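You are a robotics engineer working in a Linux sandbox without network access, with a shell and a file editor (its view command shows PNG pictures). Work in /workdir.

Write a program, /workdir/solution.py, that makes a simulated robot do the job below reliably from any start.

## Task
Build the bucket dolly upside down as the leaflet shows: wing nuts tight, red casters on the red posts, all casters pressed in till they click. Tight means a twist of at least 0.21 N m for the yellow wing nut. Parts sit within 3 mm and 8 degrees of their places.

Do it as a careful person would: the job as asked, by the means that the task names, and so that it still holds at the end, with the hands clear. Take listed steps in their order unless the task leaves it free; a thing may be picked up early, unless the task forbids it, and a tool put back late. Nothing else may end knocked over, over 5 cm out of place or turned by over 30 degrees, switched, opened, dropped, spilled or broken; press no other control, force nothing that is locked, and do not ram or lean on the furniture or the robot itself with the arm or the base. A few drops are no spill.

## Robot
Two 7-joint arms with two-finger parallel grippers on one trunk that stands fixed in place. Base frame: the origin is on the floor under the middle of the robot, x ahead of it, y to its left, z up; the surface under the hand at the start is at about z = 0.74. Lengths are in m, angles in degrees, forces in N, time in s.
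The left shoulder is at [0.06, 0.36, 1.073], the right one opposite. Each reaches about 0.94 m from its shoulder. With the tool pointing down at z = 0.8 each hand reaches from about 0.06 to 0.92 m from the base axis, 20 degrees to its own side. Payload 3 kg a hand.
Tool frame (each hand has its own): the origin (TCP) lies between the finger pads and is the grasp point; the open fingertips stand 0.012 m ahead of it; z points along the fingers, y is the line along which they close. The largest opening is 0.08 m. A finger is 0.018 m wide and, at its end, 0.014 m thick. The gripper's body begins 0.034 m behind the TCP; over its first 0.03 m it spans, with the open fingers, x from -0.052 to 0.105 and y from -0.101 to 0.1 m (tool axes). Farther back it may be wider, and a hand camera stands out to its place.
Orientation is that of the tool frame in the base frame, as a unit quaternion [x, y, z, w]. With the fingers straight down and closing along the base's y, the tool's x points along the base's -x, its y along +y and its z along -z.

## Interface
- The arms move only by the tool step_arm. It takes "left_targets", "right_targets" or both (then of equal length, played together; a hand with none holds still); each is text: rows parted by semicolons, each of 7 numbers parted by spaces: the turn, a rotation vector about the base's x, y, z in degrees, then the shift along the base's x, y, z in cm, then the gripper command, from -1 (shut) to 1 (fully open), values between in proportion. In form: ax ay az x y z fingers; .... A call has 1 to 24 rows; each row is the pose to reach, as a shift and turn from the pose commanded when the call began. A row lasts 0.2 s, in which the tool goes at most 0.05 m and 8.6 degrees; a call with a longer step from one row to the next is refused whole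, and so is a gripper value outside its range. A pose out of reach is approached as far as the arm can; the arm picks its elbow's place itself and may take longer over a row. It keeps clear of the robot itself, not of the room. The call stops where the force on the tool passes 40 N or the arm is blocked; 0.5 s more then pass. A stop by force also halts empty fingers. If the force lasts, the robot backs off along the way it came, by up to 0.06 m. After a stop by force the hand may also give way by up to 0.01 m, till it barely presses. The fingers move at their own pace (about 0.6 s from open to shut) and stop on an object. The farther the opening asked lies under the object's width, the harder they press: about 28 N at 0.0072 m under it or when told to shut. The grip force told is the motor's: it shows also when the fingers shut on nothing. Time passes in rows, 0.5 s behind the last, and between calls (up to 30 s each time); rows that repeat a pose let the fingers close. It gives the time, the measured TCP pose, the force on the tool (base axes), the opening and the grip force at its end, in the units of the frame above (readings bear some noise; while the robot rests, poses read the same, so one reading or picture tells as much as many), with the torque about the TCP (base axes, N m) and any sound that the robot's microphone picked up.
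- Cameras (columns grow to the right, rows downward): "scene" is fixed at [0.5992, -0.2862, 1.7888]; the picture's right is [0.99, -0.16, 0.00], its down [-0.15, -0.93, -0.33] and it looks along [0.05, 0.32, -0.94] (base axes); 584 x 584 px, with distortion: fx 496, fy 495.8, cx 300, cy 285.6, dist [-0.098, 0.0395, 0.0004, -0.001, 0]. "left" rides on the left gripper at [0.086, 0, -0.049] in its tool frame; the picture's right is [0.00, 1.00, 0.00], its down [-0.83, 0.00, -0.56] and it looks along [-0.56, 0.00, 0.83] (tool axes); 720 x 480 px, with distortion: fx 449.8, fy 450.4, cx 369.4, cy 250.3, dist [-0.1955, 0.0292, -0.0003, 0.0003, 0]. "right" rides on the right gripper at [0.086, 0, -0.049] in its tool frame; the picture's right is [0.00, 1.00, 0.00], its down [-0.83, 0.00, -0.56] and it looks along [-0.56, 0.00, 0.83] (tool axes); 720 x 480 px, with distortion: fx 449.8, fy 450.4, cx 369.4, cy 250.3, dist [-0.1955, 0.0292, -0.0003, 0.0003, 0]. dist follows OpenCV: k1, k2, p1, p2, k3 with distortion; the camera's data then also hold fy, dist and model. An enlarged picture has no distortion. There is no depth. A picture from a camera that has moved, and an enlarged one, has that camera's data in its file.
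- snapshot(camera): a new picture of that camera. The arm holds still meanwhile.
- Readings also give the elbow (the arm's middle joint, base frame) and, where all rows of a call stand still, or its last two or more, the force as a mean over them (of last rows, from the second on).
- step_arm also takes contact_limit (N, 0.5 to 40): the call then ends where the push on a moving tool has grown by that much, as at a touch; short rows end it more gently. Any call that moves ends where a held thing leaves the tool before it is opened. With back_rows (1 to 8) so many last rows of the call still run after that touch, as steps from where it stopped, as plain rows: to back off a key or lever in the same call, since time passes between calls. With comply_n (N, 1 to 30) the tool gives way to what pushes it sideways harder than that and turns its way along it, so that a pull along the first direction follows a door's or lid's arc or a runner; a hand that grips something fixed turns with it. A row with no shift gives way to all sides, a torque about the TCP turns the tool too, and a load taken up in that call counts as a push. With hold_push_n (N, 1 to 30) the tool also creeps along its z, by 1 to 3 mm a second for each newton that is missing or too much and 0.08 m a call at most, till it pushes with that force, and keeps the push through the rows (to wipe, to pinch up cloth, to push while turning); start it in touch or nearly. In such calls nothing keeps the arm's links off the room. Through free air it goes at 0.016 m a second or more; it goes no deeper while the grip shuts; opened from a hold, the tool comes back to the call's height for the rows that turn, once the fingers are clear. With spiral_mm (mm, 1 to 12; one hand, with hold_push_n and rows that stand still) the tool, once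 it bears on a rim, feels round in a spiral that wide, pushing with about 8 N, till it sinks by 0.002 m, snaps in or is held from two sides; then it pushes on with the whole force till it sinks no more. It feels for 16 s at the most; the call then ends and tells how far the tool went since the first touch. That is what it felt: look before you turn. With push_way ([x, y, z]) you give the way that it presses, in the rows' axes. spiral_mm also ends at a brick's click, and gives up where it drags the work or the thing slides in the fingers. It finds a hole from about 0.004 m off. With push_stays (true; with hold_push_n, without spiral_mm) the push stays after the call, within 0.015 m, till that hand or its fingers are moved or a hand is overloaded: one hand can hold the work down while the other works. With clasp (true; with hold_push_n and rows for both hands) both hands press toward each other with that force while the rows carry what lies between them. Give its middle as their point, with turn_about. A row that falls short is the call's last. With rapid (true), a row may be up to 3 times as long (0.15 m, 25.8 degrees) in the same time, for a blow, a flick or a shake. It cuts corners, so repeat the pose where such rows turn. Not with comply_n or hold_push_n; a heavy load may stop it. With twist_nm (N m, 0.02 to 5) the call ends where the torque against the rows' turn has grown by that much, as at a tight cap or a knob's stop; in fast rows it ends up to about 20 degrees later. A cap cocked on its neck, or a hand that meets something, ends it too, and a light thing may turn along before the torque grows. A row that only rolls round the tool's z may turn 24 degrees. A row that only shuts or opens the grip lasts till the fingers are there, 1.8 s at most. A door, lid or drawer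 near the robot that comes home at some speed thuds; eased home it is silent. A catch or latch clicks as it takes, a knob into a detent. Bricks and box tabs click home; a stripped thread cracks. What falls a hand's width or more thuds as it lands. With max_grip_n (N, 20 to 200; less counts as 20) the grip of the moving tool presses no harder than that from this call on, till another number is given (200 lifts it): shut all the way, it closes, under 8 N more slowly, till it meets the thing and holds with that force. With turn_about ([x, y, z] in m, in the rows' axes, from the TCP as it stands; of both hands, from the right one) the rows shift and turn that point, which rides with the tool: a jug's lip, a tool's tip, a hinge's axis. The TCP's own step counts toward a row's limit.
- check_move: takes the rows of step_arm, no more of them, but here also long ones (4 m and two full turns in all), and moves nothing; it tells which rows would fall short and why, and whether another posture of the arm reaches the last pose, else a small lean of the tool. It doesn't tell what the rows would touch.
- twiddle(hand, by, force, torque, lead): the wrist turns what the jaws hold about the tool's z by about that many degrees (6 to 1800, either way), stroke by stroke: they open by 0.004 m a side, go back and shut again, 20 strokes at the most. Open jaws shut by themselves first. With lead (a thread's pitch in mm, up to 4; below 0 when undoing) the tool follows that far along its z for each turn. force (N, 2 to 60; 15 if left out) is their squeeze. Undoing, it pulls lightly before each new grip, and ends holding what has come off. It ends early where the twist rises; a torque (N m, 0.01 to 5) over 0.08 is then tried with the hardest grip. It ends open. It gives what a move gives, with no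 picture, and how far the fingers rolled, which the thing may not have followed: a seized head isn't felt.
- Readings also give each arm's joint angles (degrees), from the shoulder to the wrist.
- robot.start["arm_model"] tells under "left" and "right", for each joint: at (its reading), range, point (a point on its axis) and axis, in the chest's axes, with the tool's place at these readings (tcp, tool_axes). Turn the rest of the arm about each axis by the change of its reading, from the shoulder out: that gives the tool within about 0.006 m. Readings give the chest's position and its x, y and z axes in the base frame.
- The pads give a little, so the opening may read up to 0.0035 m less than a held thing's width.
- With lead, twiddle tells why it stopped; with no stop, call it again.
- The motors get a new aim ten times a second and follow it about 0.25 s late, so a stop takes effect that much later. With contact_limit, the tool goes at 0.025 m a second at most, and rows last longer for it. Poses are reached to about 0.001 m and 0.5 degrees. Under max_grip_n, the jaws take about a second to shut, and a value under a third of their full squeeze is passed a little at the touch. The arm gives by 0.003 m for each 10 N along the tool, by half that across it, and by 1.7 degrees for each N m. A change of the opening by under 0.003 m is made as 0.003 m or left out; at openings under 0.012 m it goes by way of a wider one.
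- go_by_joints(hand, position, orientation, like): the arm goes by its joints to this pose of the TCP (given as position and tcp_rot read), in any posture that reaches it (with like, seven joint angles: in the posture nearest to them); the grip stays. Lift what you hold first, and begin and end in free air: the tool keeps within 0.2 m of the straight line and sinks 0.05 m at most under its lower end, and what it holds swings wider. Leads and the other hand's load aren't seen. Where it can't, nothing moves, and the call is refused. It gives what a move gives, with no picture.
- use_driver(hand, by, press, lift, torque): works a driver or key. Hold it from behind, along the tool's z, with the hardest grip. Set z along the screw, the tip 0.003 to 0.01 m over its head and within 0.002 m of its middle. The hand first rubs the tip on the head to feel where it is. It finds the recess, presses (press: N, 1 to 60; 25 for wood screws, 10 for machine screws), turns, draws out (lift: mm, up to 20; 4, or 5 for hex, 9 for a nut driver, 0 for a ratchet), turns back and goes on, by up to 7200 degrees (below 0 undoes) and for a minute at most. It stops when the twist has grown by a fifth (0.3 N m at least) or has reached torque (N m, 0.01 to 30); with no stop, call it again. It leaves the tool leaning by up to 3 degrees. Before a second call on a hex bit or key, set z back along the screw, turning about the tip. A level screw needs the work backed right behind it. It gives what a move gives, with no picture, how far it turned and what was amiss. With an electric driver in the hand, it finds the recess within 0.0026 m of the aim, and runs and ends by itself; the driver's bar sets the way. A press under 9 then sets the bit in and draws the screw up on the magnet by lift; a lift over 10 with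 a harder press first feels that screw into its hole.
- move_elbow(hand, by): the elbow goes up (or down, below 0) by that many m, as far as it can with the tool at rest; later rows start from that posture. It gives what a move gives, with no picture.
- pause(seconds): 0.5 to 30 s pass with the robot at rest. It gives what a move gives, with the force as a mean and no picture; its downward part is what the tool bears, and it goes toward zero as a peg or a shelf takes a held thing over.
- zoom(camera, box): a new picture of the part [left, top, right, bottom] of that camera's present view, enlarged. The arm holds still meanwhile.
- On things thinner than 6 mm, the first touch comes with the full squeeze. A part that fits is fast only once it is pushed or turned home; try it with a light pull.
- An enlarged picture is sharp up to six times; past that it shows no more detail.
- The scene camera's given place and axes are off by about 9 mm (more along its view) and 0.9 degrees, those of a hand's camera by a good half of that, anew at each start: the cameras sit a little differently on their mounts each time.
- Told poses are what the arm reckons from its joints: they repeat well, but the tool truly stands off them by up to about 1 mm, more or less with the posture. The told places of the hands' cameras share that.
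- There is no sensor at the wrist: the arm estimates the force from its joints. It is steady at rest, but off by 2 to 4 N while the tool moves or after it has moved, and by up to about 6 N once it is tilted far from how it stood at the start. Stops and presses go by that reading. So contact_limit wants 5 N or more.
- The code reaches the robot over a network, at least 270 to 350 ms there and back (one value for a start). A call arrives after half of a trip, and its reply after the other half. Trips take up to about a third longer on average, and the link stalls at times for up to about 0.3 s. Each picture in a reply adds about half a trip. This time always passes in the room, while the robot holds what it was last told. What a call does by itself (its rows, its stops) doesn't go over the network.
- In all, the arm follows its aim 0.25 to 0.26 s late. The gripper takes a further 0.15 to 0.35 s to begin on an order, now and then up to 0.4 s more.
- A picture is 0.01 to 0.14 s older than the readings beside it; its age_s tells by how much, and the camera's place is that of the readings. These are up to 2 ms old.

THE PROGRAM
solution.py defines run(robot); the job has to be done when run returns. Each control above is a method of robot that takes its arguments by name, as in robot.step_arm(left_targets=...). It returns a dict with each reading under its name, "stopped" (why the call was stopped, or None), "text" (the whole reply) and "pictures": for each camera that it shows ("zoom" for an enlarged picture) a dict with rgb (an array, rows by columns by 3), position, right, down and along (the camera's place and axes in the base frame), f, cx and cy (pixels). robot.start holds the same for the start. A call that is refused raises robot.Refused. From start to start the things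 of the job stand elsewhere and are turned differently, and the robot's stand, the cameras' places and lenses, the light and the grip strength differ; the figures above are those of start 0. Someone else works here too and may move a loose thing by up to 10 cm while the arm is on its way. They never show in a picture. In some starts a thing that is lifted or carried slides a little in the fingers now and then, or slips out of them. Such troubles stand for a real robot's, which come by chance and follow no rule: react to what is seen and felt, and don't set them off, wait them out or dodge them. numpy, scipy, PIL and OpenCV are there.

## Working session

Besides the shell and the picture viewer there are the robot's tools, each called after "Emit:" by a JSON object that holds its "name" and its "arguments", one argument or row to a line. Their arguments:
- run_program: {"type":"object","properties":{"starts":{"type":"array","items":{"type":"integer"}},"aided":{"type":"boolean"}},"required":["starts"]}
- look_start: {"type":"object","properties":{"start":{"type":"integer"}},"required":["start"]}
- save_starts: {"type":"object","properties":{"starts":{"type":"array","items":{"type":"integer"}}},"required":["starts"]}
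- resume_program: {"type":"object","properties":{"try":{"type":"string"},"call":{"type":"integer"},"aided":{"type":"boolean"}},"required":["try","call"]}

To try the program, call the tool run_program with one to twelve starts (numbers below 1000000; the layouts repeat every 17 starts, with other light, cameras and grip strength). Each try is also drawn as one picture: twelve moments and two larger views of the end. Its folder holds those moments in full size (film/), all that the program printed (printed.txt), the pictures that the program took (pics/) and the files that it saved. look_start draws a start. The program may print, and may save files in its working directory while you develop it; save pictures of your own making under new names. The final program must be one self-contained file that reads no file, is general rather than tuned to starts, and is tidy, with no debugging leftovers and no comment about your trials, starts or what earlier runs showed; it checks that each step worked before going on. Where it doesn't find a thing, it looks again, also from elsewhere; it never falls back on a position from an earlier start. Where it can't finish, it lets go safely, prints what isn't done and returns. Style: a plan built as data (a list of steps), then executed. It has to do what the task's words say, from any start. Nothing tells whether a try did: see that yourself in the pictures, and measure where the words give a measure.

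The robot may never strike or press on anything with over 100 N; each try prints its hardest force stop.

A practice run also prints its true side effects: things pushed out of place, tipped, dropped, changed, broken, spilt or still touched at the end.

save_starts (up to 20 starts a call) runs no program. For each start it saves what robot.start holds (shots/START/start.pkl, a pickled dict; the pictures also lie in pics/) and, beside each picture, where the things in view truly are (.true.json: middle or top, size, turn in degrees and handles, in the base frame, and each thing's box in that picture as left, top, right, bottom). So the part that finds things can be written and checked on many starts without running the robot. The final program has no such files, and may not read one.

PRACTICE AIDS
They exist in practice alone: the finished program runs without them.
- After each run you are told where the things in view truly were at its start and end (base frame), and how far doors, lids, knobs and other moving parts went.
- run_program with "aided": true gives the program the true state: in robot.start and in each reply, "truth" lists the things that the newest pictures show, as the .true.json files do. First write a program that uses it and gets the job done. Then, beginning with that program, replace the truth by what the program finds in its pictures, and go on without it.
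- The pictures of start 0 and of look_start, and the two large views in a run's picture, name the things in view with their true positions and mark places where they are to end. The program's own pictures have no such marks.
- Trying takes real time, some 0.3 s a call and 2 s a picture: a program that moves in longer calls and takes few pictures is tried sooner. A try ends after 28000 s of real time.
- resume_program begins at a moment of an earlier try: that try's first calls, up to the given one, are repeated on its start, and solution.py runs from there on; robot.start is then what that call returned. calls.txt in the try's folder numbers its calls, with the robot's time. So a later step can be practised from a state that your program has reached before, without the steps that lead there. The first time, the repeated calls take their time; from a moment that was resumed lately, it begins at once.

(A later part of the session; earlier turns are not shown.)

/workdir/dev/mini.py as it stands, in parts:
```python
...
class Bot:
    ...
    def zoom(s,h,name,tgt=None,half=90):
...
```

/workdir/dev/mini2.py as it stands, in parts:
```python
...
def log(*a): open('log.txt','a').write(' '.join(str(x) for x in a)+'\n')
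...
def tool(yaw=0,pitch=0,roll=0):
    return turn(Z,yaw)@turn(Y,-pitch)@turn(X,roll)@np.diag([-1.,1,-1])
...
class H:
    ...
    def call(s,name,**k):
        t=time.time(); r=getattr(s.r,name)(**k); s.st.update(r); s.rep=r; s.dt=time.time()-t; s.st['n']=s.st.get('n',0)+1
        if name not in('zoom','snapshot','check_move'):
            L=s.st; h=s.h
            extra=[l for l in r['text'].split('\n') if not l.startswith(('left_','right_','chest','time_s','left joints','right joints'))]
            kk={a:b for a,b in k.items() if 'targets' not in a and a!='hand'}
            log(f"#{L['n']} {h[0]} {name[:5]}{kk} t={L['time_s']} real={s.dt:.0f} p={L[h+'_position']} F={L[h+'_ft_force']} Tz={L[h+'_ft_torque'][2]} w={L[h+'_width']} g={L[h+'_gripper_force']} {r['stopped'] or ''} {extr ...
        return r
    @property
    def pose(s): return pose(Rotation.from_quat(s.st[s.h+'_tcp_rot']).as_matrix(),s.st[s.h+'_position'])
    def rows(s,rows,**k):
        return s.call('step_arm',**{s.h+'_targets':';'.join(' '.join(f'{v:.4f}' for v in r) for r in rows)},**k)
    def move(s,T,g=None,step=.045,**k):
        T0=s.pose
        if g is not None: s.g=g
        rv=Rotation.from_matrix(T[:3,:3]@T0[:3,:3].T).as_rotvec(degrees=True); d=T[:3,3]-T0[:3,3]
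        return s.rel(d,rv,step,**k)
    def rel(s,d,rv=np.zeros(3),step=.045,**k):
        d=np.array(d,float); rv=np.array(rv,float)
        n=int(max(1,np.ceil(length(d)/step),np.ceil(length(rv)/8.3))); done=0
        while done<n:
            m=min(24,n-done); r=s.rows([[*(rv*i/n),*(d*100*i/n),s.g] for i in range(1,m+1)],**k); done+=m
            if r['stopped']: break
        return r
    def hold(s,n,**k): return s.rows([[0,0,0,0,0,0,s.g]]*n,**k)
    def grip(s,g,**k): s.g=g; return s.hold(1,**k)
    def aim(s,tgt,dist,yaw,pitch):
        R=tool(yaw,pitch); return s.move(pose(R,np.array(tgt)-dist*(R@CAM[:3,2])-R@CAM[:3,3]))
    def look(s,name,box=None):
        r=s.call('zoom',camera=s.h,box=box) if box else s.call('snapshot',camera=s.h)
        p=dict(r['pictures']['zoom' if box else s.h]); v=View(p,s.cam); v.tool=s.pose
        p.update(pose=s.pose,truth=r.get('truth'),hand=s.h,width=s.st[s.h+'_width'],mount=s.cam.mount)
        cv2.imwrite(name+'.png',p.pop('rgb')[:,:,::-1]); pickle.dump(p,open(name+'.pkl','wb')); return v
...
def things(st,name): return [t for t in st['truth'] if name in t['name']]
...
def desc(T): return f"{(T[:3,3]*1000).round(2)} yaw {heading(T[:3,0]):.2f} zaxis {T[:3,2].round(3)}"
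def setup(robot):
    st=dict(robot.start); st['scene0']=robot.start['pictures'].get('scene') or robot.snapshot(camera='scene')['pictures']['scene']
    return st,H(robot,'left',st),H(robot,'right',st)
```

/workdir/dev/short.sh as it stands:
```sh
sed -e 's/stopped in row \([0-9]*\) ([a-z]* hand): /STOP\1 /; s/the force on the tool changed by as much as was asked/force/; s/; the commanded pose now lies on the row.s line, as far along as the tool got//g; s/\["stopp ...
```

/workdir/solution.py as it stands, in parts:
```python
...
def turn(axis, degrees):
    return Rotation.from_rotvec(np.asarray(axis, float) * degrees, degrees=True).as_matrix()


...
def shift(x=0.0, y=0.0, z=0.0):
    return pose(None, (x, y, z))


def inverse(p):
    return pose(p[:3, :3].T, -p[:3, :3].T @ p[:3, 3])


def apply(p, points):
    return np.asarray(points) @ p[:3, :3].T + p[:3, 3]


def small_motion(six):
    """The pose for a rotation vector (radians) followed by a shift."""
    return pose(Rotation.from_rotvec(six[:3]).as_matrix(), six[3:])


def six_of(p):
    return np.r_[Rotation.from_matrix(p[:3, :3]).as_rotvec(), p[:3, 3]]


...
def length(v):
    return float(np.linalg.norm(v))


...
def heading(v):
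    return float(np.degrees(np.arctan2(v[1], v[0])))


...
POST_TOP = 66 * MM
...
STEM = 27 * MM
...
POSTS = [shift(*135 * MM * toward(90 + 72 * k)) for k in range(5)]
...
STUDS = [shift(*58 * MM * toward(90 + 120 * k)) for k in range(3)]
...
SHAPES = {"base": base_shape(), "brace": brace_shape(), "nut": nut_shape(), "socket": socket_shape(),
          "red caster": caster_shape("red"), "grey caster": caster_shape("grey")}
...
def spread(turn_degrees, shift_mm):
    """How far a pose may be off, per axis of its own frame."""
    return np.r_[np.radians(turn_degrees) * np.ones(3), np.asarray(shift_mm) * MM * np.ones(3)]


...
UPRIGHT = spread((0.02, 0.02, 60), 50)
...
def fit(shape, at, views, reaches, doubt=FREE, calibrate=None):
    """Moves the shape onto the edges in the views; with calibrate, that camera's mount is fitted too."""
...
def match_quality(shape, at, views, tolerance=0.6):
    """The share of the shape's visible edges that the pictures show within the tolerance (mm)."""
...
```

Emit:
{"name": "resume_program", "arguments": {
  "try": "runs/007_start1",
  "call": 84,
  "aided": true
}}

```text
start 1: the program ran to its end; ended at 216 s after 31 calls; force stops 0; side effects: none; picture: runs/008_start1/film.png
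truly, at the start (base frame, m): dolly base middle [0.686, -0.046, 0.773], turned -91.0 degrees; three-armed brace middle [0.824, 0.211, 0.755], turned -92.0 degrees; white caster socket middle [0.757, 0.339, 0.756], turned 113.0 degrees; white caster socket middle [0.6, 0.268, 0.76], turned -158.0 degrees; white caster socket middle [0.613, 0.168, 0.76], turned -92.0 degrees; white caster socket middle [0.562, 0.336, 0.756], turned -92.0 degrees; white caster socket middle [0.622, 0.338, 0.756], turned 16.0 degrees; yellow wing nut middle [0.726, 0.287, 0.753], turned 0.0 degrees; yellow wing nut middle [0.735, 0.242, 0.753], turned -167.0 degrees; yellow wing nut middle [0.718, 0.164, 0.753], turned -2.0 degrees; grey caster middle [0.603, -0.295, 0.791], turned -93.0 degrees; red caster middle [0.708, -0.38, 0.756], turned -144.0 degrees; grey caster middle [0.731, -0.302, 0.791], turned -93.0 degrees; grey caster middle [0.795, -0.306, 0.791], turned -93.0 degrees; red caster middle [0.859, -0.31, 0.791], turned -93.0 degrees; grey socket tray middle [0.744, 0.214, 0.748], turned -92.0 degrees
truly, at the end (base frame, m): dolly base middle [0.695, -0.051, 0.773], turned -97.0 degrees; three-armed brace middle [0.696, -0.051, 0.787], turned -97.0 degrees; white caster socket middle [0.757, 0.339, 0.756], turned 113.0 degrees; white caster socket middle [0.6, 0.268, 0.76], turned -158.0 degrees; white caster socket middle [0.613, 0.168, 0.76], turned -92.0 degrees; white caster socket middle [0.622, 0.338, 0.756], turned 16.0 degrees; yellow wing nut middle [0.726, 0.287, 0.753], turned 0.0 degrees; yellow wing nut middle [0.735, 0.242, 0.753], turned -167.0 degrees; yellow wing nut middle [0.647, -0.095, 0.791], turned -41.0 degrees; grey caster middle [0.603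, -0.295, 0.791], turned -93.0 degrees; red caster middle [0.708, -0.38, 0.756], turned -144.0 degrees; grey caster middle [0.731, -0.302, 0.791], turned -93.0 degrees; grey caster middle [0.795, -0.306, 0.791], turned -93.0 degrees; red caster middle [0.859, -0.31, 0.791], turned -93.0 degrees; teal caster tray middle [0.731, -0.299, 0.757], turned -93.0 degrees; grey socket tray middle [0.744, 0.214, 0.748], turned -92.0 degrees
```

```bash
cd /workdir; cat runs/008_start1/log.txt | sh dev/short.sh | cut -c1-200 | head -100
```

```text
     nut [0.641, -0.092, 0.792] 6.0 [0.782, 0.801] base [0.687, -0.045, 0.773] -94.0 REL 100.0 hand 96.9
#1 l  t=190.8 p=[0.6416, -0.0936, 0.8025] F=[-4.0, 1.1, 8.4] Tz=-0.05 w=0.0292 g=35.4  
     nut [0.642, -0.093, 0.792] 6.0 [0.782, 0.801] base [0.687, -0.045, 0.773] -94.0 REL 100.0 hand 97.0
#2 l  t=192.4 p=[0.6419, -0.0938, 0.8024] F=[-3.0, -1.0, 7.4] Tz=0.18 w=0.0292 g=35.2  
     nut [0.642, -0.093, 0.791] -4.0 [0.782, 0.801] base [0.687, -0.046, 0.773] -94.0 REL 90.0 hand 87.0
#3 l  t=194.1 p=[0.6423, -0.0941, 0.8024] F=[-4.2, -0.5, 7.9] Tz=-0.02 w=0.0292 g=35.4  
     nut [0.642, -0.093, 0.791] -14.0 [0.782, 0.801] base [0.688, -0.046, 0.773] -94.0 REL 80.0 hand 77.0
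#4 l  t=195.8 p=[0.6424, -0.0942, 0.8024] F=[-5.7, 1.7, 9.6] Tz=0.14 w=0.0292 g=34.6  
     nut [0.643, -0.093, 0.791] -24.0 [0.782, 0.801] base [0.688, -0.046, 0.773] -94.0 REL 70.0 hand 67.2
#5 l  t=197.4 p=[0.6424, -0.094, 0.8023] F=[-3.0, 1.3, 8.5] Tz=0.14 w=0.0292 g=35.4  
     nut [0.643, -0.093, 0.791] -33.0 [0.782, 0.801] base [0.688, -0.046, 0.773] -94.0 REL 61.0 hand 57.4
#6 l  t=199.1 p=[0.6428, -0.094, 0.802] F=[-1.4, -0.4, 7.1] Tz=0.31 w=0.0292 g=34.7  
     nut [0.643, -0.093, 0.791] -40.0 [0.782, 0.801] base [0.69, -0.047, 0.773] -95.0 REL 55.0 hand 47.3
#7 l  t=200.7 p=[0.6426, -0.0933, 0.8014] F=[-1.4, 0.1, 8.0] Tz=0.44 w=0.029 g=33.8  
     nut [0.643, -0.093, 0.791] -45.0 [0.782, 0.801] base [0.692, -0.049, 0.773] -98.0 REL 53.0 hand 37.4
#8 l  t=202.4 p=[0.6421, -0.0934, 0.8012] F=[-4.4, 1.9, 10.1] Tz=0.31 w=0.0286 g=33.7  
     nut [0.643, -0.093, 0.791] -46.0 [0.782, 0.801] base [0.693, -0.05, 0.773] -99.0 REL 53.0 hand 27.2
#9 l  t=204.7 p=[0.6419, -0.0931, 0.8014] F=[-1.7, 1.4, 7.8] Tz=-0.02 w=0.0274 g=37.1  
     nut [0.644, -0.093, 0.791] -46.0 [0.782, 0.801] base [0.693, -0.05, 0.773] -99.0 REL 53.0 hand 16.7
#10 l  t=207.0 p=[0.642, -0.0934, 0.8014] F=[-1.2, -0.3, 0.2] Tz=-0.19 w=0.0196 g=16.1 STOP2 the held thing left the tool; the commanded pose is now the measured one ['stopped in row 2 (left hand): th
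     nut [0.647, -0.095, 0.791] -42.0 [0.782, 0.801] base [0.694, -0.051, 0.773] -97.0 REL 55.0 hand 6.1
#11 l  t=208.7 p=[0.6419, -0.0936, 0.8015] F=[-1.5, -0.1, 0.7] Tz=-0.28 w=0.0182 g=9.7  
     nut [0.647, -0.095, 0.791] -41.0 [0.782, 0.801] base [0.695, -0.051, 0.773] -97.0 REL 56.0 hand -4.0
#12 l  t=210.3 p=[0.6414, -0.0939, 0.8012] F=[-1.1, 0.2, 1.0] Tz=0.05 w=0.0212 g=0.1  
     nut [0.647, -0.095, 0.791] -41.0 [0.782, 0.801] base [0.695, -0.051, 0.773] -97.0 REL 56.0 hand -13.7
#13 l  t=212.0 p=[0.6419, -0.0929, 0.8013] F=[-0.4, -0.4, 1.2] Tz=-0.02 w=0.0212 g=0.0  
     nut [0.647, -0.095, 0.791] -41.0 [0.782, 0.801] base [0.695, -0.051, 0.773] -97.0 REL 56.0 hand -23.7
#14 l  t=213.7 p=[0.6417, -0.0934, 0.8015] F=[-1.2, 0.4, 1.1] Tz=-0.11 w=0.0212 g=0.0  
     nut [0.647, -0.095, 0.791] -41.0 [0.782, 0.801] base [0.695, -0.051, 0.773] -97.0 REL 56.0 hand -33.7
#15 l  t=215.3 p=[0.6418, -0.0933, 0.8013] F=[-0.9, -0.4, 1.2] Tz=0.01 w=0.0212 g=0.1  
     nut [0.647, -0.095, 0.791] -41.0 [0.782, 0.801] base [0.695, -0.051, 0.773] -97.0 REL 56.0 hand -43.6
```

```bash
cd /workdir; cat > dev/e7.py <<'E'
def run(robot):
    st,L,R=setup(robot); S=SHAPES
    B=pose(turn(Z,-91.8),[.6731,-.0456,.7395]); stud=B@STUDS[2]
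    w=lambda mm: mm/40-1
    def roll(deg,dz,g,pre=[],post=[],rate=22.6,**k):
        n=int(np.ceil(abs(deg)/rate)); L.g=g
        return L.rows([[0,0,0,0,0,0,x] for x in pre]+[[0,0,deg*i/n,0,0,dz*100*i/n,g] for i in range(1,n+1)]+[[0,0,deg,0,0,dz*100,x] for x in post],**k)
    def both():
        r=robot.zoom(camera='scene',box=[200,200,500,500]); st.update(r)
        n=sorted(things(st,'nut'),key=lambda t:length(np.array(t['centre'])[:2]-stud[:2,3]))[0]; b=things(st,'dolly')[0]
        log('     nut',n['centre'],n['foot_top_z'],'base',b['yaw'],'REL',n['yaw']-b['yaw'],'hand-nut',round(heading(L.pose[:3,0])-n['yaw'],1)); return n,b
    def tz(n=8):
        v=[]
        for i in range(n):
            s=1 if i%2 else -1
            r=robot.step_arm(left_targets=f'0 0 0 0 0 {.03*s} {L.g};'); v.append(r['left_ft_torque'][2])
            if 'crack' in r['text']: log('CRACK')
        log('        Tz',np.round(np.mean(v),3),v)
    roll(90,0,w(37),[w(37)]); L.grip(-1); both(); tz()
    L.rel([0,0,-.009]); both(); tz()
    for j in range(14):
        r=roll(-20 if j<2 else -7,0,-1,rate=5); n,b=both(); tz()
        if 'crack' in r['text']: break
E
cat src/[a-e]_*.py dev/mini2.py dev/e7.py > solution.py
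```

```text
(no output)
```

Emit:
{"name": "resume_program", "arguments": {
  "try": "runs/007_start1",
  "call": 84,
  "aided": true
}}

```text
start 1: the program ran to its end; ended at 348 s after 161 calls; force stops 0; side effects: dolly nut2 is still touched; picture: runs/009_start1/film.png
truly, at the start (base frame, m): dolly base middle [0.686, -0.046, 0.773], turned -91.0 degrees; three-armed brace middle [0.824, 0.211, 0.755], turned -92.0 degrees; white caster socket middle [0.757, 0.339, 0.756], turned 113.0 degrees; white caster socket middle [0.6, 0.268, 0.76], turned -158.0 degrees; white caster socket middle [0.613, 0.168, 0.76], turned -92.0 degrees; white caster socket middle [0.562, 0.336, 0.756], turned -92.0 degrees; white caster socket middle [0.622, 0.338, 0.756], turned 16.0 degrees; yellow wing nut middle [0.726, 0.287, 0.753], turned 0.0 degrees; yellow wing nut middle [0.735, 0.242, 0.753], turned -167.0 degrees; yellow wing nut middle [0.718, 0.164, 0.753], turned -2.0 degrees; grey caster middle [0.603, -0.295, 0.791], turned -93.0 degrees; red caster middle [0.708, -0.38, 0.756], turned -144.0 degrees; grey caster middle [0.731, -0.302, 0.791], turned -93.0 degrees; grey caster middle [0.795, -0.306, 0.791], turned -93.0 degrees; red caster middle [0.859, -0.31, 0.791], turned -93.0 degrees; grey socket tray middle [0.744, 0.214, 0.748], turned -92.0 degrees
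truly, at the end (base frame, m): dolly base middle [0.705, -0.071, 0.773], turned -119.0 degrees; three-armed brace middle [0.706, -0.071, 0.787], turned -119.0 degrees; white caster socket middle [0.757, 0.339, 0.756], turned 113.0 degrees; white caster socket middle [0.6, 0.268, 0.76], turned -158.0 degrees; white caster socket middle [0.613, 0.168, 0.76], turned -92.0 degrees; white caster socket middle [0.562, 0.336, 0.756], turned -92.0 degrees; white caster socket middle [0.622, 0.338, 0.756], turned 16.0 degrees; yellow wing nut middle [0.726, 0.287, 0.753], turned 0.0 degrees; yellow wing nut middle [0.735, 0.242, 0.753], turned -167.0 degrees; yellow wing nut middle [0.644, -0.094, 0.791], turned -85.0 degrees; grey caster middle [0.603, -0.295, 0.791], turned -93.0 degrees; red caster middle [0.708, -0.38, 0.756], turned -144.0 degrees; grey caster middle [0.731, -0.302, 0.791], turned -93.0 degrees; grey caster middle [0.795, -0.306, 0.791], turned -93.0 degrees; red caster middle [0.859, -0.31, 0.791], turned -93.0 degrees; teal caster tray middle [0.731, -0.299, 0.757], turned -93.0 degrees
```

```bash
cd /workdir; cat runs/009_start1/log.txt | sh dev/short.sh | cut -c1-200 | head -100
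```

```text
#1 l  t=191.6 p=[0.6418, -0.0929, 0.8019] F=[-1.6, -0.5, 0.7] Tz=0.01 w=0.0371 g=0.1  
#2 l  t=193.0 p=[0.6417, -0.0929, 0.8021] F=[-1.0, -0.7, 0.6] Tz=-0.08 w=0.0148 g=38.7  
     nut [0.641, -0.093, 0.792] [0.782, 0.801] base -94.0 REL 100.0 hand-nut -179.0
        Tz -0.075 [-0.08, -0.08, -0.06, -0.06, -0.08, -0.08, -0.08, -0.08]
#3 l  t=202.5 p=[0.6427, -0.0937, 0.8019] F=[-5.2, 2.4, 15.8] Tz=-0.03 w=0.0148 g=38.8  
     nut [0.642, -0.094, 0.792] [0.782, 0.801] base -94.0 REL 100.0 hand-nut -179.0
        Tz -0.044 [-0.03, -0.02, -0.04, -0.06, -0.06, -0.05, -0.04, -0.05]
#4 l  t=212.6 p=[0.6432, -0.0944, 0.8018] F=[-1.3, 1.6, 15.8] Tz=0.15 w=0.0148 g=39.4  
     nut [0.643, -0.094, 0.791] [0.782, 0.801] base -94.0 REL 80.0 hand-nut 180.8
        Tz 0.139 [0.13, 0.15, 0.14, 0.14, 0.14, 0.14, 0.13, 0.14]
#5 l  t=222.7 p=[0.6431, -0.0945, 0.8014] F=[-2.5, 1.2, 15.0] Tz=0.18 w=0.0146 g=38.8  
     nut [0.643, -0.094, 0.791] [0.782, 0.801] base -94.0 REL 74.0 hand-nut 167.1
        Tz 0.098 [0.16, 0.07, 0.17, 0.05, 0.09, 0.05, 0.14, 0.05]
#6 l  t=232.4 p=[0.6432, -0.0947, 0.8014] F=[-1.5, 2.1, 14.7] Tz=0.1 w=0.0146 g=39.2  
     nut [0.643, -0.094, 0.791] [0.782, 0.801] base -94.0 REL 70.0 hand-nut 164.1
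        Tz -0.084 [-0.08, -0.06, -0.04, 0.0, -0.06, -0.2, -0.09, -0.14]
#7 l  t=242.1 p=[0.6433, -0.0949, 0.8014] F=[-3.4, 0.7, 14.8] Tz=0.36 w=0.0146 g=38.9  
     nut [0.643, -0.094, 0.791] [0.782, 0.801] base -94.0 REL 65.0 hand-nut 162.2
        Tz 0.066 [0.04, 0.14, 0.03, 0.09, -0.01, 0.11, 0.06, 0.07]
#8 l  t=251.9 p=[0.6435, -0.0951, 0.8014] F=[-3.9, -0.3, 13.7] Tz=0.18 w=0.0146 g=39.2  
     nut [0.643, -0.094, 0.791] [0.782, 0.801] base -94.0 REL 61.0 hand-nut 159.1
        Tz -0.011 [0.14, 0.0, -0.02, 0.0, -0.15, -0.01, -0.06, 0.01]
#9 l  t=261.6 p=[0.6436, -0.0954, 0.8014] F=[-1.9, -1.3, 11.9] Tz=0.25 w=0.0148 g=38.7  
     nut [0.643, -0.094, 0.791] [0.782, 0.801] base -94.0 REL 61.0 hand-nut 152.2
        Tz 0.039 [-0.02, 0.16, 0.17, 0.03, -0.08, -0.06, 0.11, 0.0]
#10 l  t=271.3 p=[0.6434, -0.0953, 0.8014] F=[-1.4, -0.8, 10.2] Tz=0.4 w=0.0149 g=39.3  
     nut [0.643, -0.094, 0.791] [0.782, 0.801] base -94.0 REL 56.0 hand-nut 150.6
        Tz 0.201 [0.33, 0.31, 0.25, 0.12, 0.18, 0.09, 0.17, 0.16]
#11 l  t=281.0 p=[0.6435, -0.0952, 0.8013] F=[-1.8, -0.1, 12.9] Tz=0.47 w=0.0149 g=38.7  
     nut [0.643, -0.094, 0.791] [0.782, 0.801] base -94.0 REL 51.0 hand-nut 148.4
        Tz 0.126 [0.15, 0.14, 0.17, 0.23, 0.05, 0.09, 0.11, 0.07]
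#12 l  t=290.7 p=[0.6438, -0.0952, 0.8013] F=[0.6, -1.7, 12.7] Tz=0.56 w=0.0149 g=39.5  
     nut [0.643, -0.095, 0.791] [0.782, 0.801] base -96.0 REL 46.0 hand-nut 148.3
        Tz 0.251 [0.26, 0.39, 0.39, 0.14, 0.06, 0.38, 0.2, 0.19]
#13 l  t=300.4 p=[0.6436, -0.0947, 0.8013] F=[-0.7, 0.3, 12.4] Tz=0.17 w=0.0149 g=38.9  
     nut [0.643, -0.094, 0.791] [0.782, 0.801] base -100.0 REL 44.0 hand-nut 147.8
        Tz 0.078 [0.09, 0.07, 0.09, 0.1, -0.12, 0.08, 0.11, 0.2]
#14 l  t=310.1 p=[0.6439, -0.0949, 0.8013] F=[0.3, -0.3, 13.7] Tz=0.44 w=0.0149 g=39.1  
     nut [0.644, -0.095, 0.791] [0.782, 0.801] base -103.0 REL 40.0 hand-nut 147.7
        Tz 0.324 [0.32, 0.45, 0.24, 0.24, 0.25, 0.37, 0.25, 0.47]
#15 l  t=320.0 p=[0.6438, -0.0949, 0.8014] F=[-2.1, -0.7, 14.2] Tz=0.55 w=0.0149 g=39.2  
     nut [0.644, -0.095, 0.791] [0.782, 0.801] base -108.0 REL 38.0 hand-nut 147.7
        Tz 0.243 [0.36, 0.28, 0.26, 0.22, 0.14, 0.11, 0.25, 0.32]
#16 l  t=329.7 p=[0.6433, -0.0948, 0.8014] F=[-1.5, 1.7, 15.5] Tz=0.54 w=0.0149 g=39.1  
     nut [0.643, -0.095, 0.791] [0.782, 0.801] base -113.0 REL 36.0 hand-nut 147.8
        Tz 0.251 [0.32, 0.35, 0.46, 0.23, 0.22, 0.05, 0.04, 0.34]
#17 l  t=339.4 p=[0.644, -0.0942, 0.8015] F=[-2.8, 0.1, 15.7] Tz=0.55 w=0.0149 g=38.8  
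     nut [0.644, -0.094, 0.791] [0.782, 0.801] base -118.0 REL 34.0 hand-nut 147.9
        Tz 0.245 [0.44, 0.29, 0.16, 0.16, 0.13, 0.29, 0.16, 0.33]
```

```bash
cd /workdir
python3 - <<'E'
s=open('dev/e7.py').read()
s=s[:s.index("    roll(90,0")]+'''    roll(90,0,w(37),[w(37)]); L.grip(-1); both()
    L.hold(8,hold_push_n=28); both()
    for j in range(22):
        r=roll(-20 if j<2 else -7,0,-1,rate=4,hold_push_n=28); n,b=both()
        if 'crack' in r['text'] or b['yaw']<-125: break
    tz()
'''
open('dev/e7.py','w').write(s)
E
cat src/[a-e]_*.py dev/mini2.py dev/e7.py > solution.py
```

```text
(no output)
```

Emit:
{"name": "resume_program", "arguments": {
  "try": "runs/007_start1",
  "call": 84,
  "aided": true
}}

```text
start 1: the program ran to its end; ended at 236 s after 49 calls; force stops 0; side effects: dolly nut2 is still touched; picture: runs/010_start1/film.png
truly, at the start (base frame, m): dolly base middle [0.686, -0.046, 0.773], turned -91.0 degrees; three-armed brace middle [0.824, 0.211, 0.755], turned -92.0 degrees; white caster socket middle [0.757, 0.339, 0.756], turned 113.0 degrees; white caster socket middle [0.6, 0.268, 0.76], turned -158.0 degrees; white caster socket middle [0.613, 0.168, 0.76], turned -92.0 degrees; white caster socket middle [0.562, 0.336, 0.756], turned -92.0 degrees; white caster socket middle [0.622, 0.338, 0.756], turned 16.0 degrees; yellow wing nut middle [0.726, 0.287, 0.753], turned 0.0 degrees; yellow wing nut middle [0.735, 0.242, 0.753], turned -167.0 degrees; yellow wing nut middle [0.718, 0.164, 0.753], turned -2.0 degrees; grey caster middle [0.603, -0.295, 0.791], turned -93.0 degrees; red caster middle [0.708, -0.38, 0.756], turned -144.0 degrees; grey caster middle [0.731, -0.302, 0.791],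 turned -93.0 degrees; grey caster middle [0.795, -0.306, 0.791], turned -93.0 degrees; red caster middle [0.859, -0.31, 0.791], turned -93.0 degrees; grey socket tray middle [0.744, 0.214, 0.748], turned -92.0 degrees
truly, at the end (base frame, m): dolly base middle [0.709, -0.08, 0.773], turned -126.0 degrees; three-armed brace middle [0.71, -0.081, 0.787], turned -126.0 degrees; white caster socket middle [0.757, 0.339, 0.756], turned 113.0 degrees; white caster socket middle [0.6, 0.268, 0.76], turned -158.0 degrees; white caster socket middle [0.613, 0.168, 0.76], turned -92.0 degrees; white caster socket middle [0.562, 0.336, 0.756], turned -92.0 degrees; white caster socket middle [0.622, 0.338, 0.756], turned 16.0 degrees; yellow wing nut middle [0.726, 0.287, 0.753], turned 0.0 degrees; yellow wing nut middle [0.735, 0.242, 0.753], turned -167.0 degrees; yellow wing nut middle [0.646, -0.096, 0.791], turned -111.0 degrees; grey caster middle [0.603, -0.295, 0.791], turned -93.0 degrees; red caster middle [0.708, -0.38, 0.756], turned -144.0 degrees; grey caster middle [0.731, -0.302, 0.791], turned -93.0 degrees; grey caster middle [0.795, -0.306, 0.791], turned -93.0 degrees; red caster middle [0.859, -0.31, 0.791], turned -93.0 degrees; teal caster tray middle [0.731, -0.299, 0.757], turned -93.0 degrees
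```

```bash
cd /workdir; cat $(ls -d runs/* | tail -1)/log.txt | sh dev/short.sh | sed "s/step_{'hold_push_n': 28}//" | cut -c1-200 | head -100
```

```text
#1 l  t=191.6 p=[0.6421, -0.0932, 0.8016] F=[-1.4, -0.5, 0.7] Tz=0.05 w=0.0371 g=0.1  
#2 l  t=192.9 p=[0.6419, -0.0934, 0.8027] F=[-1.8, 0.7, 1.2] Tz=-0.05 w=0.0148 g=38.7  
     nut [0.641, -0.093, 0.792] [0.782, 0.801] base -94.0 REL 100.0 hand-nut -179.3
#3 l  t=195.8 p=[0.6442, -0.0952, 0.8019] F=[-8.7, 4.4, 27.5] Tz=0.17 w=0.0148 g=39.1  
     nut [0.644, -0.095, 0.791] [0.782, 0.801] base -94.0 REL 100.0 hand-nut -179.3
#4 l  t=198.1 p=[0.6443, -0.0954, 0.8016] F=[-7.1, 5.5, 28.6] Tz=0.01 w=0.0148 g=39.5  
     nut [0.644, -0.095, 0.791] [0.782, 0.801] base -94.0 REL 82.0 hand-nut 178.9
#5 l  t=200.8 p=[0.645, -0.096, 0.8011] F=[-5.0, 3.1, 26.7] Tz=0.21 w=0.0146 g=39.4  
     nut [0.644, -0.095, 0.791] [0.782, 0.801] base -94.0 REL 71.0 hand-nut 169.9
#6 l  t=202.4 p=[0.6452, -0.0965, 0.8011] F=[-4.6, 3.5, 29.0] Tz=0.35 w=0.0146 g=38.5  
     nut [0.644, -0.095, 0.791] [0.782, 0.801] base -94.0 REL 69.0 hand-nut 165.0
#7 l  t=204.1 p=[0.6449, -0.0969, 0.8013] F=[-3.5, 2.7, 26.8] Tz=0.42 w=0.0146 g=38.8  
     nut [0.644, -0.095, 0.791] [0.782, 0.801] base -94.0 REL 64.0 hand-nut 163.1
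#8 l  t=205.7 p=[0.6448, -0.0973, 0.8013] F=[-2.0, 0.7, 27.7] Tz=0.27 w=0.0146 g=38.9  
     nut [0.644, -0.095, 0.791] [0.782, 0.801] base -94.0 REL 61.0 hand-nut 159.3
#9 l  t=207.5 p=[0.6448, -0.0976, 0.8015] F=[-2.8, -0.4, 26.6] Tz=0.47 w=0.0148 g=39.2  
     nut [0.644, -0.095, 0.791] [0.782, 0.801] base -94.0 REL 59.0 hand-nut 154.3
#10 l  t=209.2 p=[0.6445, -0.0977, 0.8015] F=[-4.2, 1.0, 28.5] Tz=0.42 w=0.0148 g=39.1  
     nut [0.644, -0.095, 0.791] [0.782, 0.801] base -94.0 REL 53.0 hand-nut 153.6
#11 l  t=210.8 p=[0.6443, -0.0977, 0.8014] F=[-9.7, 3.7, 30.2] Tz=0.48 w=0.0149 g=39.3  
     nut [0.644, -0.095, 0.791] [0.782, 0.801] base -94.0 REL 47.0 hand-nut 152.7
#12 l  t=212.5 p=[0.6442, -0.0976, 0.8013] F=[-8.9, 2.1, 30.5] Tz=0.65 w=0.0149 g=39.3  
     nut [0.644, -0.095, 0.791] [0.782, 0.801] base -94.0 REL 41.0 hand-nut 151.9
#13 l  t=214.1 p=[0.6441, -0.0975, 0.8013] F=[-7.2, 1.0, 29.7] Tz=0.62 w=0.0151 g=39.2  
     nut [0.644, -0.095, 0.791] [0.782, 0.801] base -94.0 REL 36.0 hand-nut 150.1
#14 l  t=215.8 p=[0.6442, -0.0969, 0.8013] F=[-4.3, 1.3, 28.8] Tz=0.74 w=0.016 g=39.2  
     nut [0.644, -0.095, 0.791] [0.782, 0.801] base -94.0 REL 32.0 hand-nut 146.8
#15 l  t=217.5 p=[0.6444, -0.0971, 0.8013] F=[-3.3, -0.5, 27.1] Tz=0.85 w=0.016 g=39.2  
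     nut [0.644, -0.096, 0.791] [0.782, 0.801] base -95.0 REL 27.0 hand-nut 146.4
#16 l  t=219.1 p=[0.6449, -0.097, 0.8011] F=[2.2, -3.2, 23.3] Tz=0.83 w=0.016 g=39.1  
     nut [0.645, -0.095, 0.791] [0.782, 0.801] base -98.0 REL 24.0 hand-nut 145.2
#17 l  t=220.8 p=[0.6454, -0.0968, 0.8012] F=[-0.8, 0.6, 27.8] Tz=0.86 w=0.016 g=38.6  
     nut [0.645, -0.095, 0.791] [0.782, 0.801] base -103.0 REL 22.0 hand-nut 145.4
#18 l  t=222.5 p=[0.6454, -0.0967, 0.8012] F=[-1.8, 0.1, 27.1] Tz=0.82 w=0.016 g=39.0  
     nut [0.646, -0.095, 0.791] [0.782, 0.801] base -107.0 REL 19.0 hand-nut 145.4
#19 l  t=224.1 p=[0.6457, -0.0967, 0.8012] F=[-3.5, 2.5, 34.1] Tz=0.97 w=0.0158 g=39.3  
     nut [0.646, -0.096, 0.791] [0.782, 0.801] base -114.0 REL 19.0 hand-nut 145.3
#20 l  t=225.8 p=[0.6453, -0.0964, 0.8012] F=[-1.1, -0.6, 26.6] Tz=0.58 w=0.0157 g=38.8  
     nut [0.646, -0.096, 0.791] [0.782, 0.801] base -120.0 REL 17.0 hand-nut 146.2
#21 l  t=227.4 p=[0.6454, -0.0967, 0.8012] F=[-0.6, -0.6, 26.6] Tz=0.87 w=0.0157 g=38.9  
     nut [0.646, -0.096, 0.791] [0.782, 0.801] base -126.0 REL 17.0 hand-nut 145.5
        Tz 0.635 [0.73, 0.58, 0.82, 0.66, 0.61, 0.52, 0.43, 0.73]
```

```bash
cd /workdir
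python3 - <<'E'
s=open('dev/mini2.py').read()
s=s.replace("        return r\n    @property","        if 'out of reach' in r['text']: raise RuntimeError('short')\n        return r\n    @property")
open('dev/mini2.py','w').write(s)
E
cat > dev/e8.py <<'E'
def run(robot):
    st,L,R=setup(robot); S=SHAPES
    L.cam.mount=small_motion(np.array([0.0031,-0.0032,-0.0016,-0.0022,0.0055,0.007]))
    B=pose(turn(Z,-93.5),[.6738,-.0446,.7395]); stud=B@STUDS[2]
    w=lambda mm: mm/40-1
    def see(name,near):
        st.update(robot.zoom(camera='scene',box=[150,100,550,500]))
        n=sorted(things(st,name),key=lambda t:length(np.array(t['centre'])[:2]-near[:2]))[0]; b=things(st,'dolly')[0]
        log('     ',n['centre'],n['tilt'],n['foot_top_z'],'base',b['centre'],b['yaw'],b['tilt'])
    L.grip(w(37)); L.rel([0,0,.1])
    P=pose(None,[.613,.168,.744])
    L.move(pose(tool(0),P[:3,3]+[0,0,.16]));L.move(pose(tool(0),P[:3,3]+[0,0,.09]),g=w(40))
    v=L.look('s0',[200,130,540,360]); P=fit(S['socket'],P,[v],[3,2,1,.7],spread(.02,(5,5,.5))); log('socket',desc(P),match_quality(S['socket'],P,[v]))
    L.move(pose(tool(0),P[:3,3]+[0,0,.038])); L.grip(-1); G=inverse(L.pose)@P; L.rel([0,0,.1])
    post=B@POSTS[3]; log(post[:3,3]); T=pose(L.pose[:3,:3],post[:3,3]+[0,0,POST_TOP+.006+.038]); L.move(shift(0,0,.03)@T); L.move(T)
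    v=L.look('s1',[130,160,610,480]); P=fit(S['socket'],L.pose@G,[v],[3,2,1,.7],spread((3,3,.1),2)); B2=fit(S['base'],B,[v],[3,2,1.5,1],spread((.01,.01,1),(3,3,.2)))
    e=(B2@POSTS[3])[:3,3]+[0,0,POST_TOP+.002]-P[:3,3]
    log('held',desc(P),match_quality(S['socket'],P,[v]),'G',desc(inverse(L.pose)@P),'base',desc(B2),'err',e*1000); L.rel(e)
    L.rel([0,0,-.03],step=.003,contact_limit=6); see('socket',post[:3,3])
    for k in range(8):
        L.rel([0,0,-.002]); see('socket',post[:3,3])
        if st['left_ft_force'][2]>20: break
    L.look('s2',[130,160,610,480]); L.grip(w(40)); L.rel([0,0,.1]); see('socket',post[:3,3])
    L.move(pose(tool(),[.45,.45,1.05]))
    vs=[]; c=B[:3,3]+[0,0,.05]
    for i,(yaw,pitch,d) in enumerate([(0,0,.3),(70,0,.3),(40,25,.33),(130,0,.3)]):
        R.aim(c,d,yaw,pitch); vs.append(R.look(f'rb{i}'))
    B=fit(S['base'],B,vs,[12,12,10,8,6,4,2,1.5],UPRIGHT,R.cam); log('base',desc(B),match_quality(S['base'],B,vs),six_of(R.cam.mount).round(5).tolist())
    P=pose(turn(Z,-93),[.603,-.295,.774])@shift(-.011)
    Rc=tool(-93+180); R.move(pose(Rc,P[:3,3]+[0,0,.2]),g=w(50)); R.move(pose(Rc,P[:3,3]+[0,0,.11]))
    v=R.look('c0'); C=S['grey caster']; P=fit(C,P,[v],[3,2,1,.7],spread((1,1,5),(5,5,.5))); log('caster',desc(P),match_quality(C,P,[v]))
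    R.move(pose(tool(heading(P[:3,0])+180),apply(P,[.008,0,.036]))); R.grip(-1); G=inverse(R.pose)@P; R.rel([0,0,.12])
    post=B@POSTS[3]; goal=pose(turn(Z,-90),post[:3,3]+[0,0,POST_TOP+.007+STEM+.006]); T=goal@inverse(G); R.move(shift(0,0,.03)@T); R.move(T)
    v=R.look('c1'); P=fit(C,R.pose@G,[v],[3,2,1,.7],spread(3,2)); B2=fit(S['base'],B,[v],[3,2,1.5,1],spread((.01,.01,1),(3,3,.2)))
    e=(B2@POSTS[3])[:3,3]+[0,0,POST_TOP+.007+.002]-apply(P,[0,0,-STEM])
    log('held',desc(P),match_quality(C,P,[v]),'G',desc(inverse(R.pose)@P),'base',desc(B2),'err',e*1000); R.rel(e)
    R.rel([0,0,-.033],step=.003,contact_limit=6); see('grey caster',post[:3,3])
    for k in range(12):
        R.rel([0,0,-.002]); see('grey caster',post[:3,3])
        if st['right_ft_force'][2]>32: break
    R.look('c2')
E
cat src/[a-e]_*.py dev/mini2.py dev/e8.py > solution.py
```

```text
(no output)
```

Emit:
{"name": "resume_program", "arguments": {
  "try": "runs/007_start1",
  "call": 84,
  "aided": true
}}

```text
start 1: the program ran to its end; ended at 273 s after 74 calls; force stops 0; side effects: dolly caster0 is still touched; picture: runs/011_start1/film.png
truly, at the start (base frame, m): dolly base middle [0.686, -0.046, 0.773], turned -91.0 degrees; three-armed brace middle [0.824, 0.211, 0.755], turned -92.0 degrees; white caster socket middle [0.757, 0.339, 0.756], turned 113.0 degrees; white caster socket middle [0.6, 0.268, 0.76], turned -158.0 degrees; white caster socket middle [0.613, 0.168, 0.76], turned -92.0 degrees; white caster socket middle [0.562, 0.336, 0.756], turned -92.0 degrees; white caster socket middle [0.622, 0.338, 0.756], turned 16.0 degrees; yellow wing nut middle [0.726, 0.287, 0.753], turned 0.0 degrees; yellow wing nut middle [0.735, 0.242,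 0.753], turned -167.0 degrees; yellow wing nut middle [0.718, 0.164, 0.753], turned -2.0 degrees; grey caster middle [0.603, -0.295, 0.791], turned -93.0 degrees; red caster middle [0.708, -0.38, 0.756], turned -144.0 degrees; grey caster middle [0.731, -0.302, 0.791], turned -93.0 degrees; grey caster middle [0.795, -0.306, 0.791], turned -93.0 degrees; red caster middle [0.859, -0.31, 0.791], turned -93.0 degrees; grey socket tray middle [0.744, 0.214, 0.748], turned -92.0 degrees
truly, at the end (base frame, m): dolly base middle [0.687, -0.045, 0.773], turned -94.0 degrees; three-armed brace middle [0.688, -0.045, 0.788], turned -94.0 degrees; white caster socket middle [0.757, 0.339, 0.756], turned 113.0 degrees; white caster socket middle [0.6, 0.268, 0.76], turned -159.0 degrees; white caster socket middle [0.56, -0.116, 0.798], turned -94.0 degrees; white caster socket middle [0.562, 0.336, 0.756], turned -92.0 degrees; white caster socket middle [0.622, 0.338, 0.756], turned 16.0 degrees; yellow wing nut middle [0.726, 0.287, 0.753], turned 0.0 degrees; yellow wing nut middle [0.735, 0.242, 0.753], turned -167.0 degrees; yellow wing nut middle [0.641, -0.092, 0.792], turned 6.0 degrees; grey caster middle [0.562, -0.127, 0.831], turned -90.0 degrees; red caster middle [0.708, -0.38, 0.756], turned -143.0 degrees; grey caster middle [0.73, -0.302, 0.791], turned -93.0 degrees; grey caster middle [0.794, -0.306, 0.791], turned -93.0 degrees; red caster middle [0.858, -0.309, 0.791], turned -93.0 degrees; teal caster tray middle [0.73, -0.299, 0.757], turned -93.0 degrees
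```

```bash
cd /workdir; cat $(ls -d runs/* | tail -1)/log.txt | sh dev/short.sh | cut -c1-260 | head -120
```

```text
#1 l  t=190.8 p=[0.6414, -0.0934, 0.8025] F=[-1.4, -0.4, 1.7] Tz=-0.06 w=0.0371 g=0.1  
#2 l  t=192.2 p=[0.6416, -0.0934, 0.9016] F=[-0.7, -1.2, 0.3] Tz=0.09 w=0.0371 g=0.0  
#3 l  t=195.2 p=[0.613, 0.1677, 0.9048] F=[-1.1, -0.5, 1.7] Tz=0.06 w=0.0371 g=0.0  
#4 l  t=196.4 p=[0.6135, 0.1685, 0.8344] F=[-1.0, 1.0, 1.9] Tz=0.1 w=0.0401 g=0.0  
socket [612.79 168.59 743.61] yaw -0.00 zaxis [-0.  0.  1.] 0.9371575768413493
#6 l  t=198.1 p=[0.6127, 0.1688, 0.781] F=[-1.4, 0.5, 1.3] Tz=-0.09 w=0.0401 g=0.0  
#7 l  t=199.6 p=[0.6127, 0.1688, 0.7809] F=[-1.3, 0.3, 0.9] Tz=-0.12 w=0.025 g=39.2  
#8 l  t=201.0 p=[0.6124, 0.1693, 0.8805] F=[-0.1, -0.3, -0.5] Tz=0.08 w=0.025 g=39.0  
[ 0.5599 -0.1171  0.7395]
#9 l  t=203.2 p=[0.5607, -0.1176, 0.8796] F=[-0.5, -0.3, 0.6] Tz=0.06 w=0.025 g=39.2  
#10 l  t=204.2 p=[0.56, -0.1182, 0.851] F=[-0.3, -0.4, 0.5] Tz=-0.08 w=0.025 g=38.8  
held [ 559.47 -117.56  812.59] yaw -0.01 zaxis [0.014 0.011 1.   ] 0.5811687560052016 G [ 0.53  0.71 38.41] yaw 179.66 zaxis [-0.014  0.009 -1.   ] base [674.57 -44.27 739.47] yaw -93.93 zaxis [-0. -0.  1.] err [ 0.7032  1.6083 -5.1113]
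#12 l  t=205.8 p=[0.5604, -0.1154, 0.8449] F=[-0.1, 0.0, 1.0] Tz=0.04 w=0.025 g=39.3  
#13 l step_{'contact_limit': 6} t=207.2 p=[0.5598, -0.1157, 0.8415] F=[0.1, -0.4, 0.3] Tz=-0.09 w=0.025 g=39.3 STOP3 force []
      [0.56, -0.115, 0.821] 0 [0.805, 0.837] base [0.687, -0.045, 0.773] -94.0 0
#14 l  t=208.6 p=[0.56, -0.1157, 0.839] F=[-0.1, -0.2, 0.6] Tz=-0.02 w=0.025 g=39.2  
      [0.56, -0.115, 0.818] 0 [0.802, 0.834] base [0.687, -0.045, 0.773] -94.0 0
#15 l  t=210.1 p=[0.5601, -0.1156, 0.8375] F=[-0.3, -0.2, 1.1] Tz=0.04 w=0.025 g=39.1  
      [0.56, -0.115, 0.816] 0 [0.8, 0.832] base [0.687, -0.045, 0.773] -94.0 0
#16 l  t=211.6 p=[0.5602, -0.1156, 0.8353] F=[-0.8, -0.3, 1.0] Tz=0.09 w=0.025 g=38.9  
      [0.56, -0.115, 0.814] 0 [0.798, 0.83] base [0.687, -0.045, 0.773] -94.0 0
#17 l  t=213.0 p=[0.5603, -0.1155, 0.8335] F=[-0.7, -0.4, 1.0] Tz=0.1 w=0.025 g=39.4  
      [0.56, -0.115, 0.812] 0 [0.796, 0.829] base [0.687, -0.045, 0.773] -94.0 0
#18 l  t=214.5 p=[0.5602, -0.1155, 0.8311] F=[-1.4, -0.4, 0.6] Tz=0.16 w=0.025 g=38.6  
      [0.56, -0.115, 0.81] 0 [0.794, 0.826] base [0.687, -0.045, 0.773] -94.0 0
#19 l  t=215.9 p=[0.5602, -0.1157, 0.8292] F=[-1.2, -0.4, 1.0] Tz=0.14 w=0.025 g=39.0  
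      [0.56, -0.115, 0.808] 0 [0.792, 0.824] base [0.687, -0.045, 0.773] -94.0 0
#20 l  t=217.4 p=[0.5602, -0.1156, 0.8273] F=[-1.3, -0.3, 0.8] Tz=0.18 w=0.025 g=39.2  
      [0.56, -0.115, 0.806] 0 [0.79, 0.822] base [0.687, -0.045, 0.773] -94.0 0
#21 l  t=218.9 p=[0.5601, -0.1155, 0.8253] F=[-1.1, 0.0, 0.9] Tz=0.04 w=0.025 g=38.9  
      [0.56, -0.115, 0.804] 0 [0.788, 0.82] base [0.687, -0.045, 0.773] -94.0 0
#23 l  t=221.2 p=[0.5601, -0.1155, 0.8255] F=[-1.1, 0.0, 1.0] Tz=0.02 w=0.04 g=0.0  
#24 l  t=222.6 p=[0.5602, -0.1156, 0.9256] F=[-1.2, -0.4, 1.1] Tz=-0.07 w=0.04 g=0.1  
      [0.559, -0.116, 0.798] 0 [0.782, 0.814] base [0.687, -0.045, 0.773] -94.0 0
#25 l  t=226.7 p=[0.4495, 0.4505, 1.0496] F=[-1.6, -0.3, 0.1] Tz=-0.1 w=0.04 g=0.1  
#26 r  t=230.5 p=[0.5909, -0.0462, 0.9887] F=[1.7, 1.6, 1.1] Tz=0.23 w=0.0799 g=0.1  
#28 r  t=234.3 p=[0.6457, -0.1207, 0.9889] F=[-0.2, 1.0, -0.4] Tz=0.15 w=0.0799 g=0.1  
#30 r  t=236.6 p=[0.5318, -0.1639, 0.9506] F=[1.7, 0.6, 0.2] Tz=0.02 w=0.0799 g=0.0  
#32 r  t=240.3 p=[0.7262, -0.108, 0.9881] F=[2.1, 1.2, 1.8] Tz=0.12 w=0.0799 g=0.1  
base [673.57 -45.07 738.43] yaw -93.67 zaxis [-0.  0.  1.] 0.46312421304869494 [0.00038, -0.01547, -0.00702, -0.00171, 0.0037, 0.00792]
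#34 r  t=244.6 p=[0.6047, -0.2825, 0.9733] F=[2.5, 1.3, 0.5] Tz=-0.07 w=0.05 g=0.2  
#35 r  t=245.8 p=[0.6039, -0.2842, 0.8846] F=[1.3, 1.8, -2.9] Tz=-0.05 w=0.05 g=0.0  
caster [ 603.33 -285.7   774.13] yaw -92.88 zaxis [-0.001  0.001  1.   ] 0.35562452734371736
#37 r  t=248.3 p=[0.602, -0.2943, 0.8105] F=[1.8, 2.6, 0.5] Tz=0.03 w=0.05 g=0.0  
#38 r  t=249.7 p=[0.602, -0.2943, 0.8106] F=[1.1, 2.6, 0.3] Tz=0.02 w=0.0304 g=38.9  
#39 r  t=251.2 p=[0.6021, -0.2946, 0.9305] F=[1.9, 3.1, -1.0] Tz=-0.06 w=0.0304 g=39.3  
#40 r  t=252.9 p=[0.5586, -0.1255, 0.9104] F=[1.2, -0.1, -0.3] Tz=-0.16 w=0.0304 g=39.2  
#41 r  t=253.9 p=[0.5586, -0.1258, 0.8817] F=[3.5, 2.3, -1.5] Tz=0.2 w=0.0304 g=38.9  
held [ 558.32 -117.31  845.98] yaw -89.42 zaxis [ 0.004 -0.016  1.   ] 0.28062757593975485 G [-8.29  0.28 35.76] yaw -0.58 zaxis [ 0.01  -0.004 -1.   ] base [673.05 -46.04 738.43] yaw -93.76 zaxis [-0.  0.  1.] err [ 0.631  -1.1667 -5.5581]
#43 r  t=255.5 p=[0.5591, -0.1276, 0.8759] F=[1.9, 2.6, 0.4] Tz=0.16 w=0.0304 g=39.2  
#44 r step_{'contact_limit': 6} t=258.3 p=[0.5596, -0.1278, 0.8504] F=[1.9, 3.0, 1.7] Tz=0.04 w=0.0304 g=38.7 STOP10 force []
      [0.56, -0.128, 0.831] 1 [0.787, 0.876] base [0.687, -0.045, 0.773] -94.0 0
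#45 r  t=259.8 p=[0.5597, -0.1277, 0.8504] F=[0.5, 2.3, 6.1] Tz=0.08 w=0.0304 g=38.4  
      [0.56, -0.128, 0.831] 1 [0.787, 0.876] base [0.687, -0.045, 0.773] -94.0 0
#46 r  t=261.3 p=[0.5597, -0.1276, 0.8504] F=[0.8, 0.8, 10.3] Tz=0.07 w=0.0304 g=38.7  
      [0.56, -0.128, 0.831] 1 [0.787, 0.876] base [0.687, -0.045, 0.773] -94.0 0
#47 r  t=262.7 p=[0.5601, -0.1273, 0.8503] F=[-1.4, 1.5, 13.5] Tz=0.06 w=0.0304 g=38.8  
      [0.56, -0.128, 0.831] 0 [0.787, 0.876] base [0.687, -0.045, 0.773] -94.0 0
#48 r  t=264.2 p=[0.5605, -0.1272, 0.8503] F=[-0.4, 1.3, 18.0] Tz=0.04 w=0.0304 g=39.2  
      [0.561, -0.128, 0.831] 1 [0.787, 0.876] base [0.687, -0.045, 0.773] -94.0 0
#49 r  t=265.7 p=[0.5607, -0.1271, 0.8502] F=[-0.7, 1.2, 20.1] Tz=0.06 w=0.0304 g=38.4  
      [0.561, -0.127, 0.831] 1 [0.787, 0.876] base [0.687, -0.045, 0.773] -94.0 0
#50 r  t=267.1 p=[0.5612, -0.127, 0.8499] F=[-1.4, 0.7, 24.0] Tz=0.02 w=0.0304 g=38.9  
      [0.561, -0.127, 0.831] 1 [0.786, 0.876] base [0.687, -0.045, 0.773] -94.0 0
#51 r  t=268.6 p=[0.5615, -0.1268, 0.8486] F=[-3.0, -0.6, 26.5] Tz=0.08 w=0.0304 g=39.1  
      [0.561, -0.127, 0.831] 1 [0.786, 0.876] base [0.687, -0.045, 0.773] -94.0 0
#52 r  t=270.1 p=[0.5613, -0.1267, 0.8484] F=[-2.7, -0.1, 29.9] Tz=0.11 w=0.0304 g=39.2  
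      [0.561, -0.127, 0.831] 1 [0.786, 0.876] base [0.687, -0.045, 0.773] -94.0 0
#53 r  t=271.5 p=[0.5617, -0.1268, 0.8481] F=[-3.3, -1.3, 33.1] Tz=0.07 w=0.0304 g=39.4  
      [0.562, -0.127, 0.831] 2 [0.786, 0.876] base [0.687, -0.045, 0.773] -94.0 0
```

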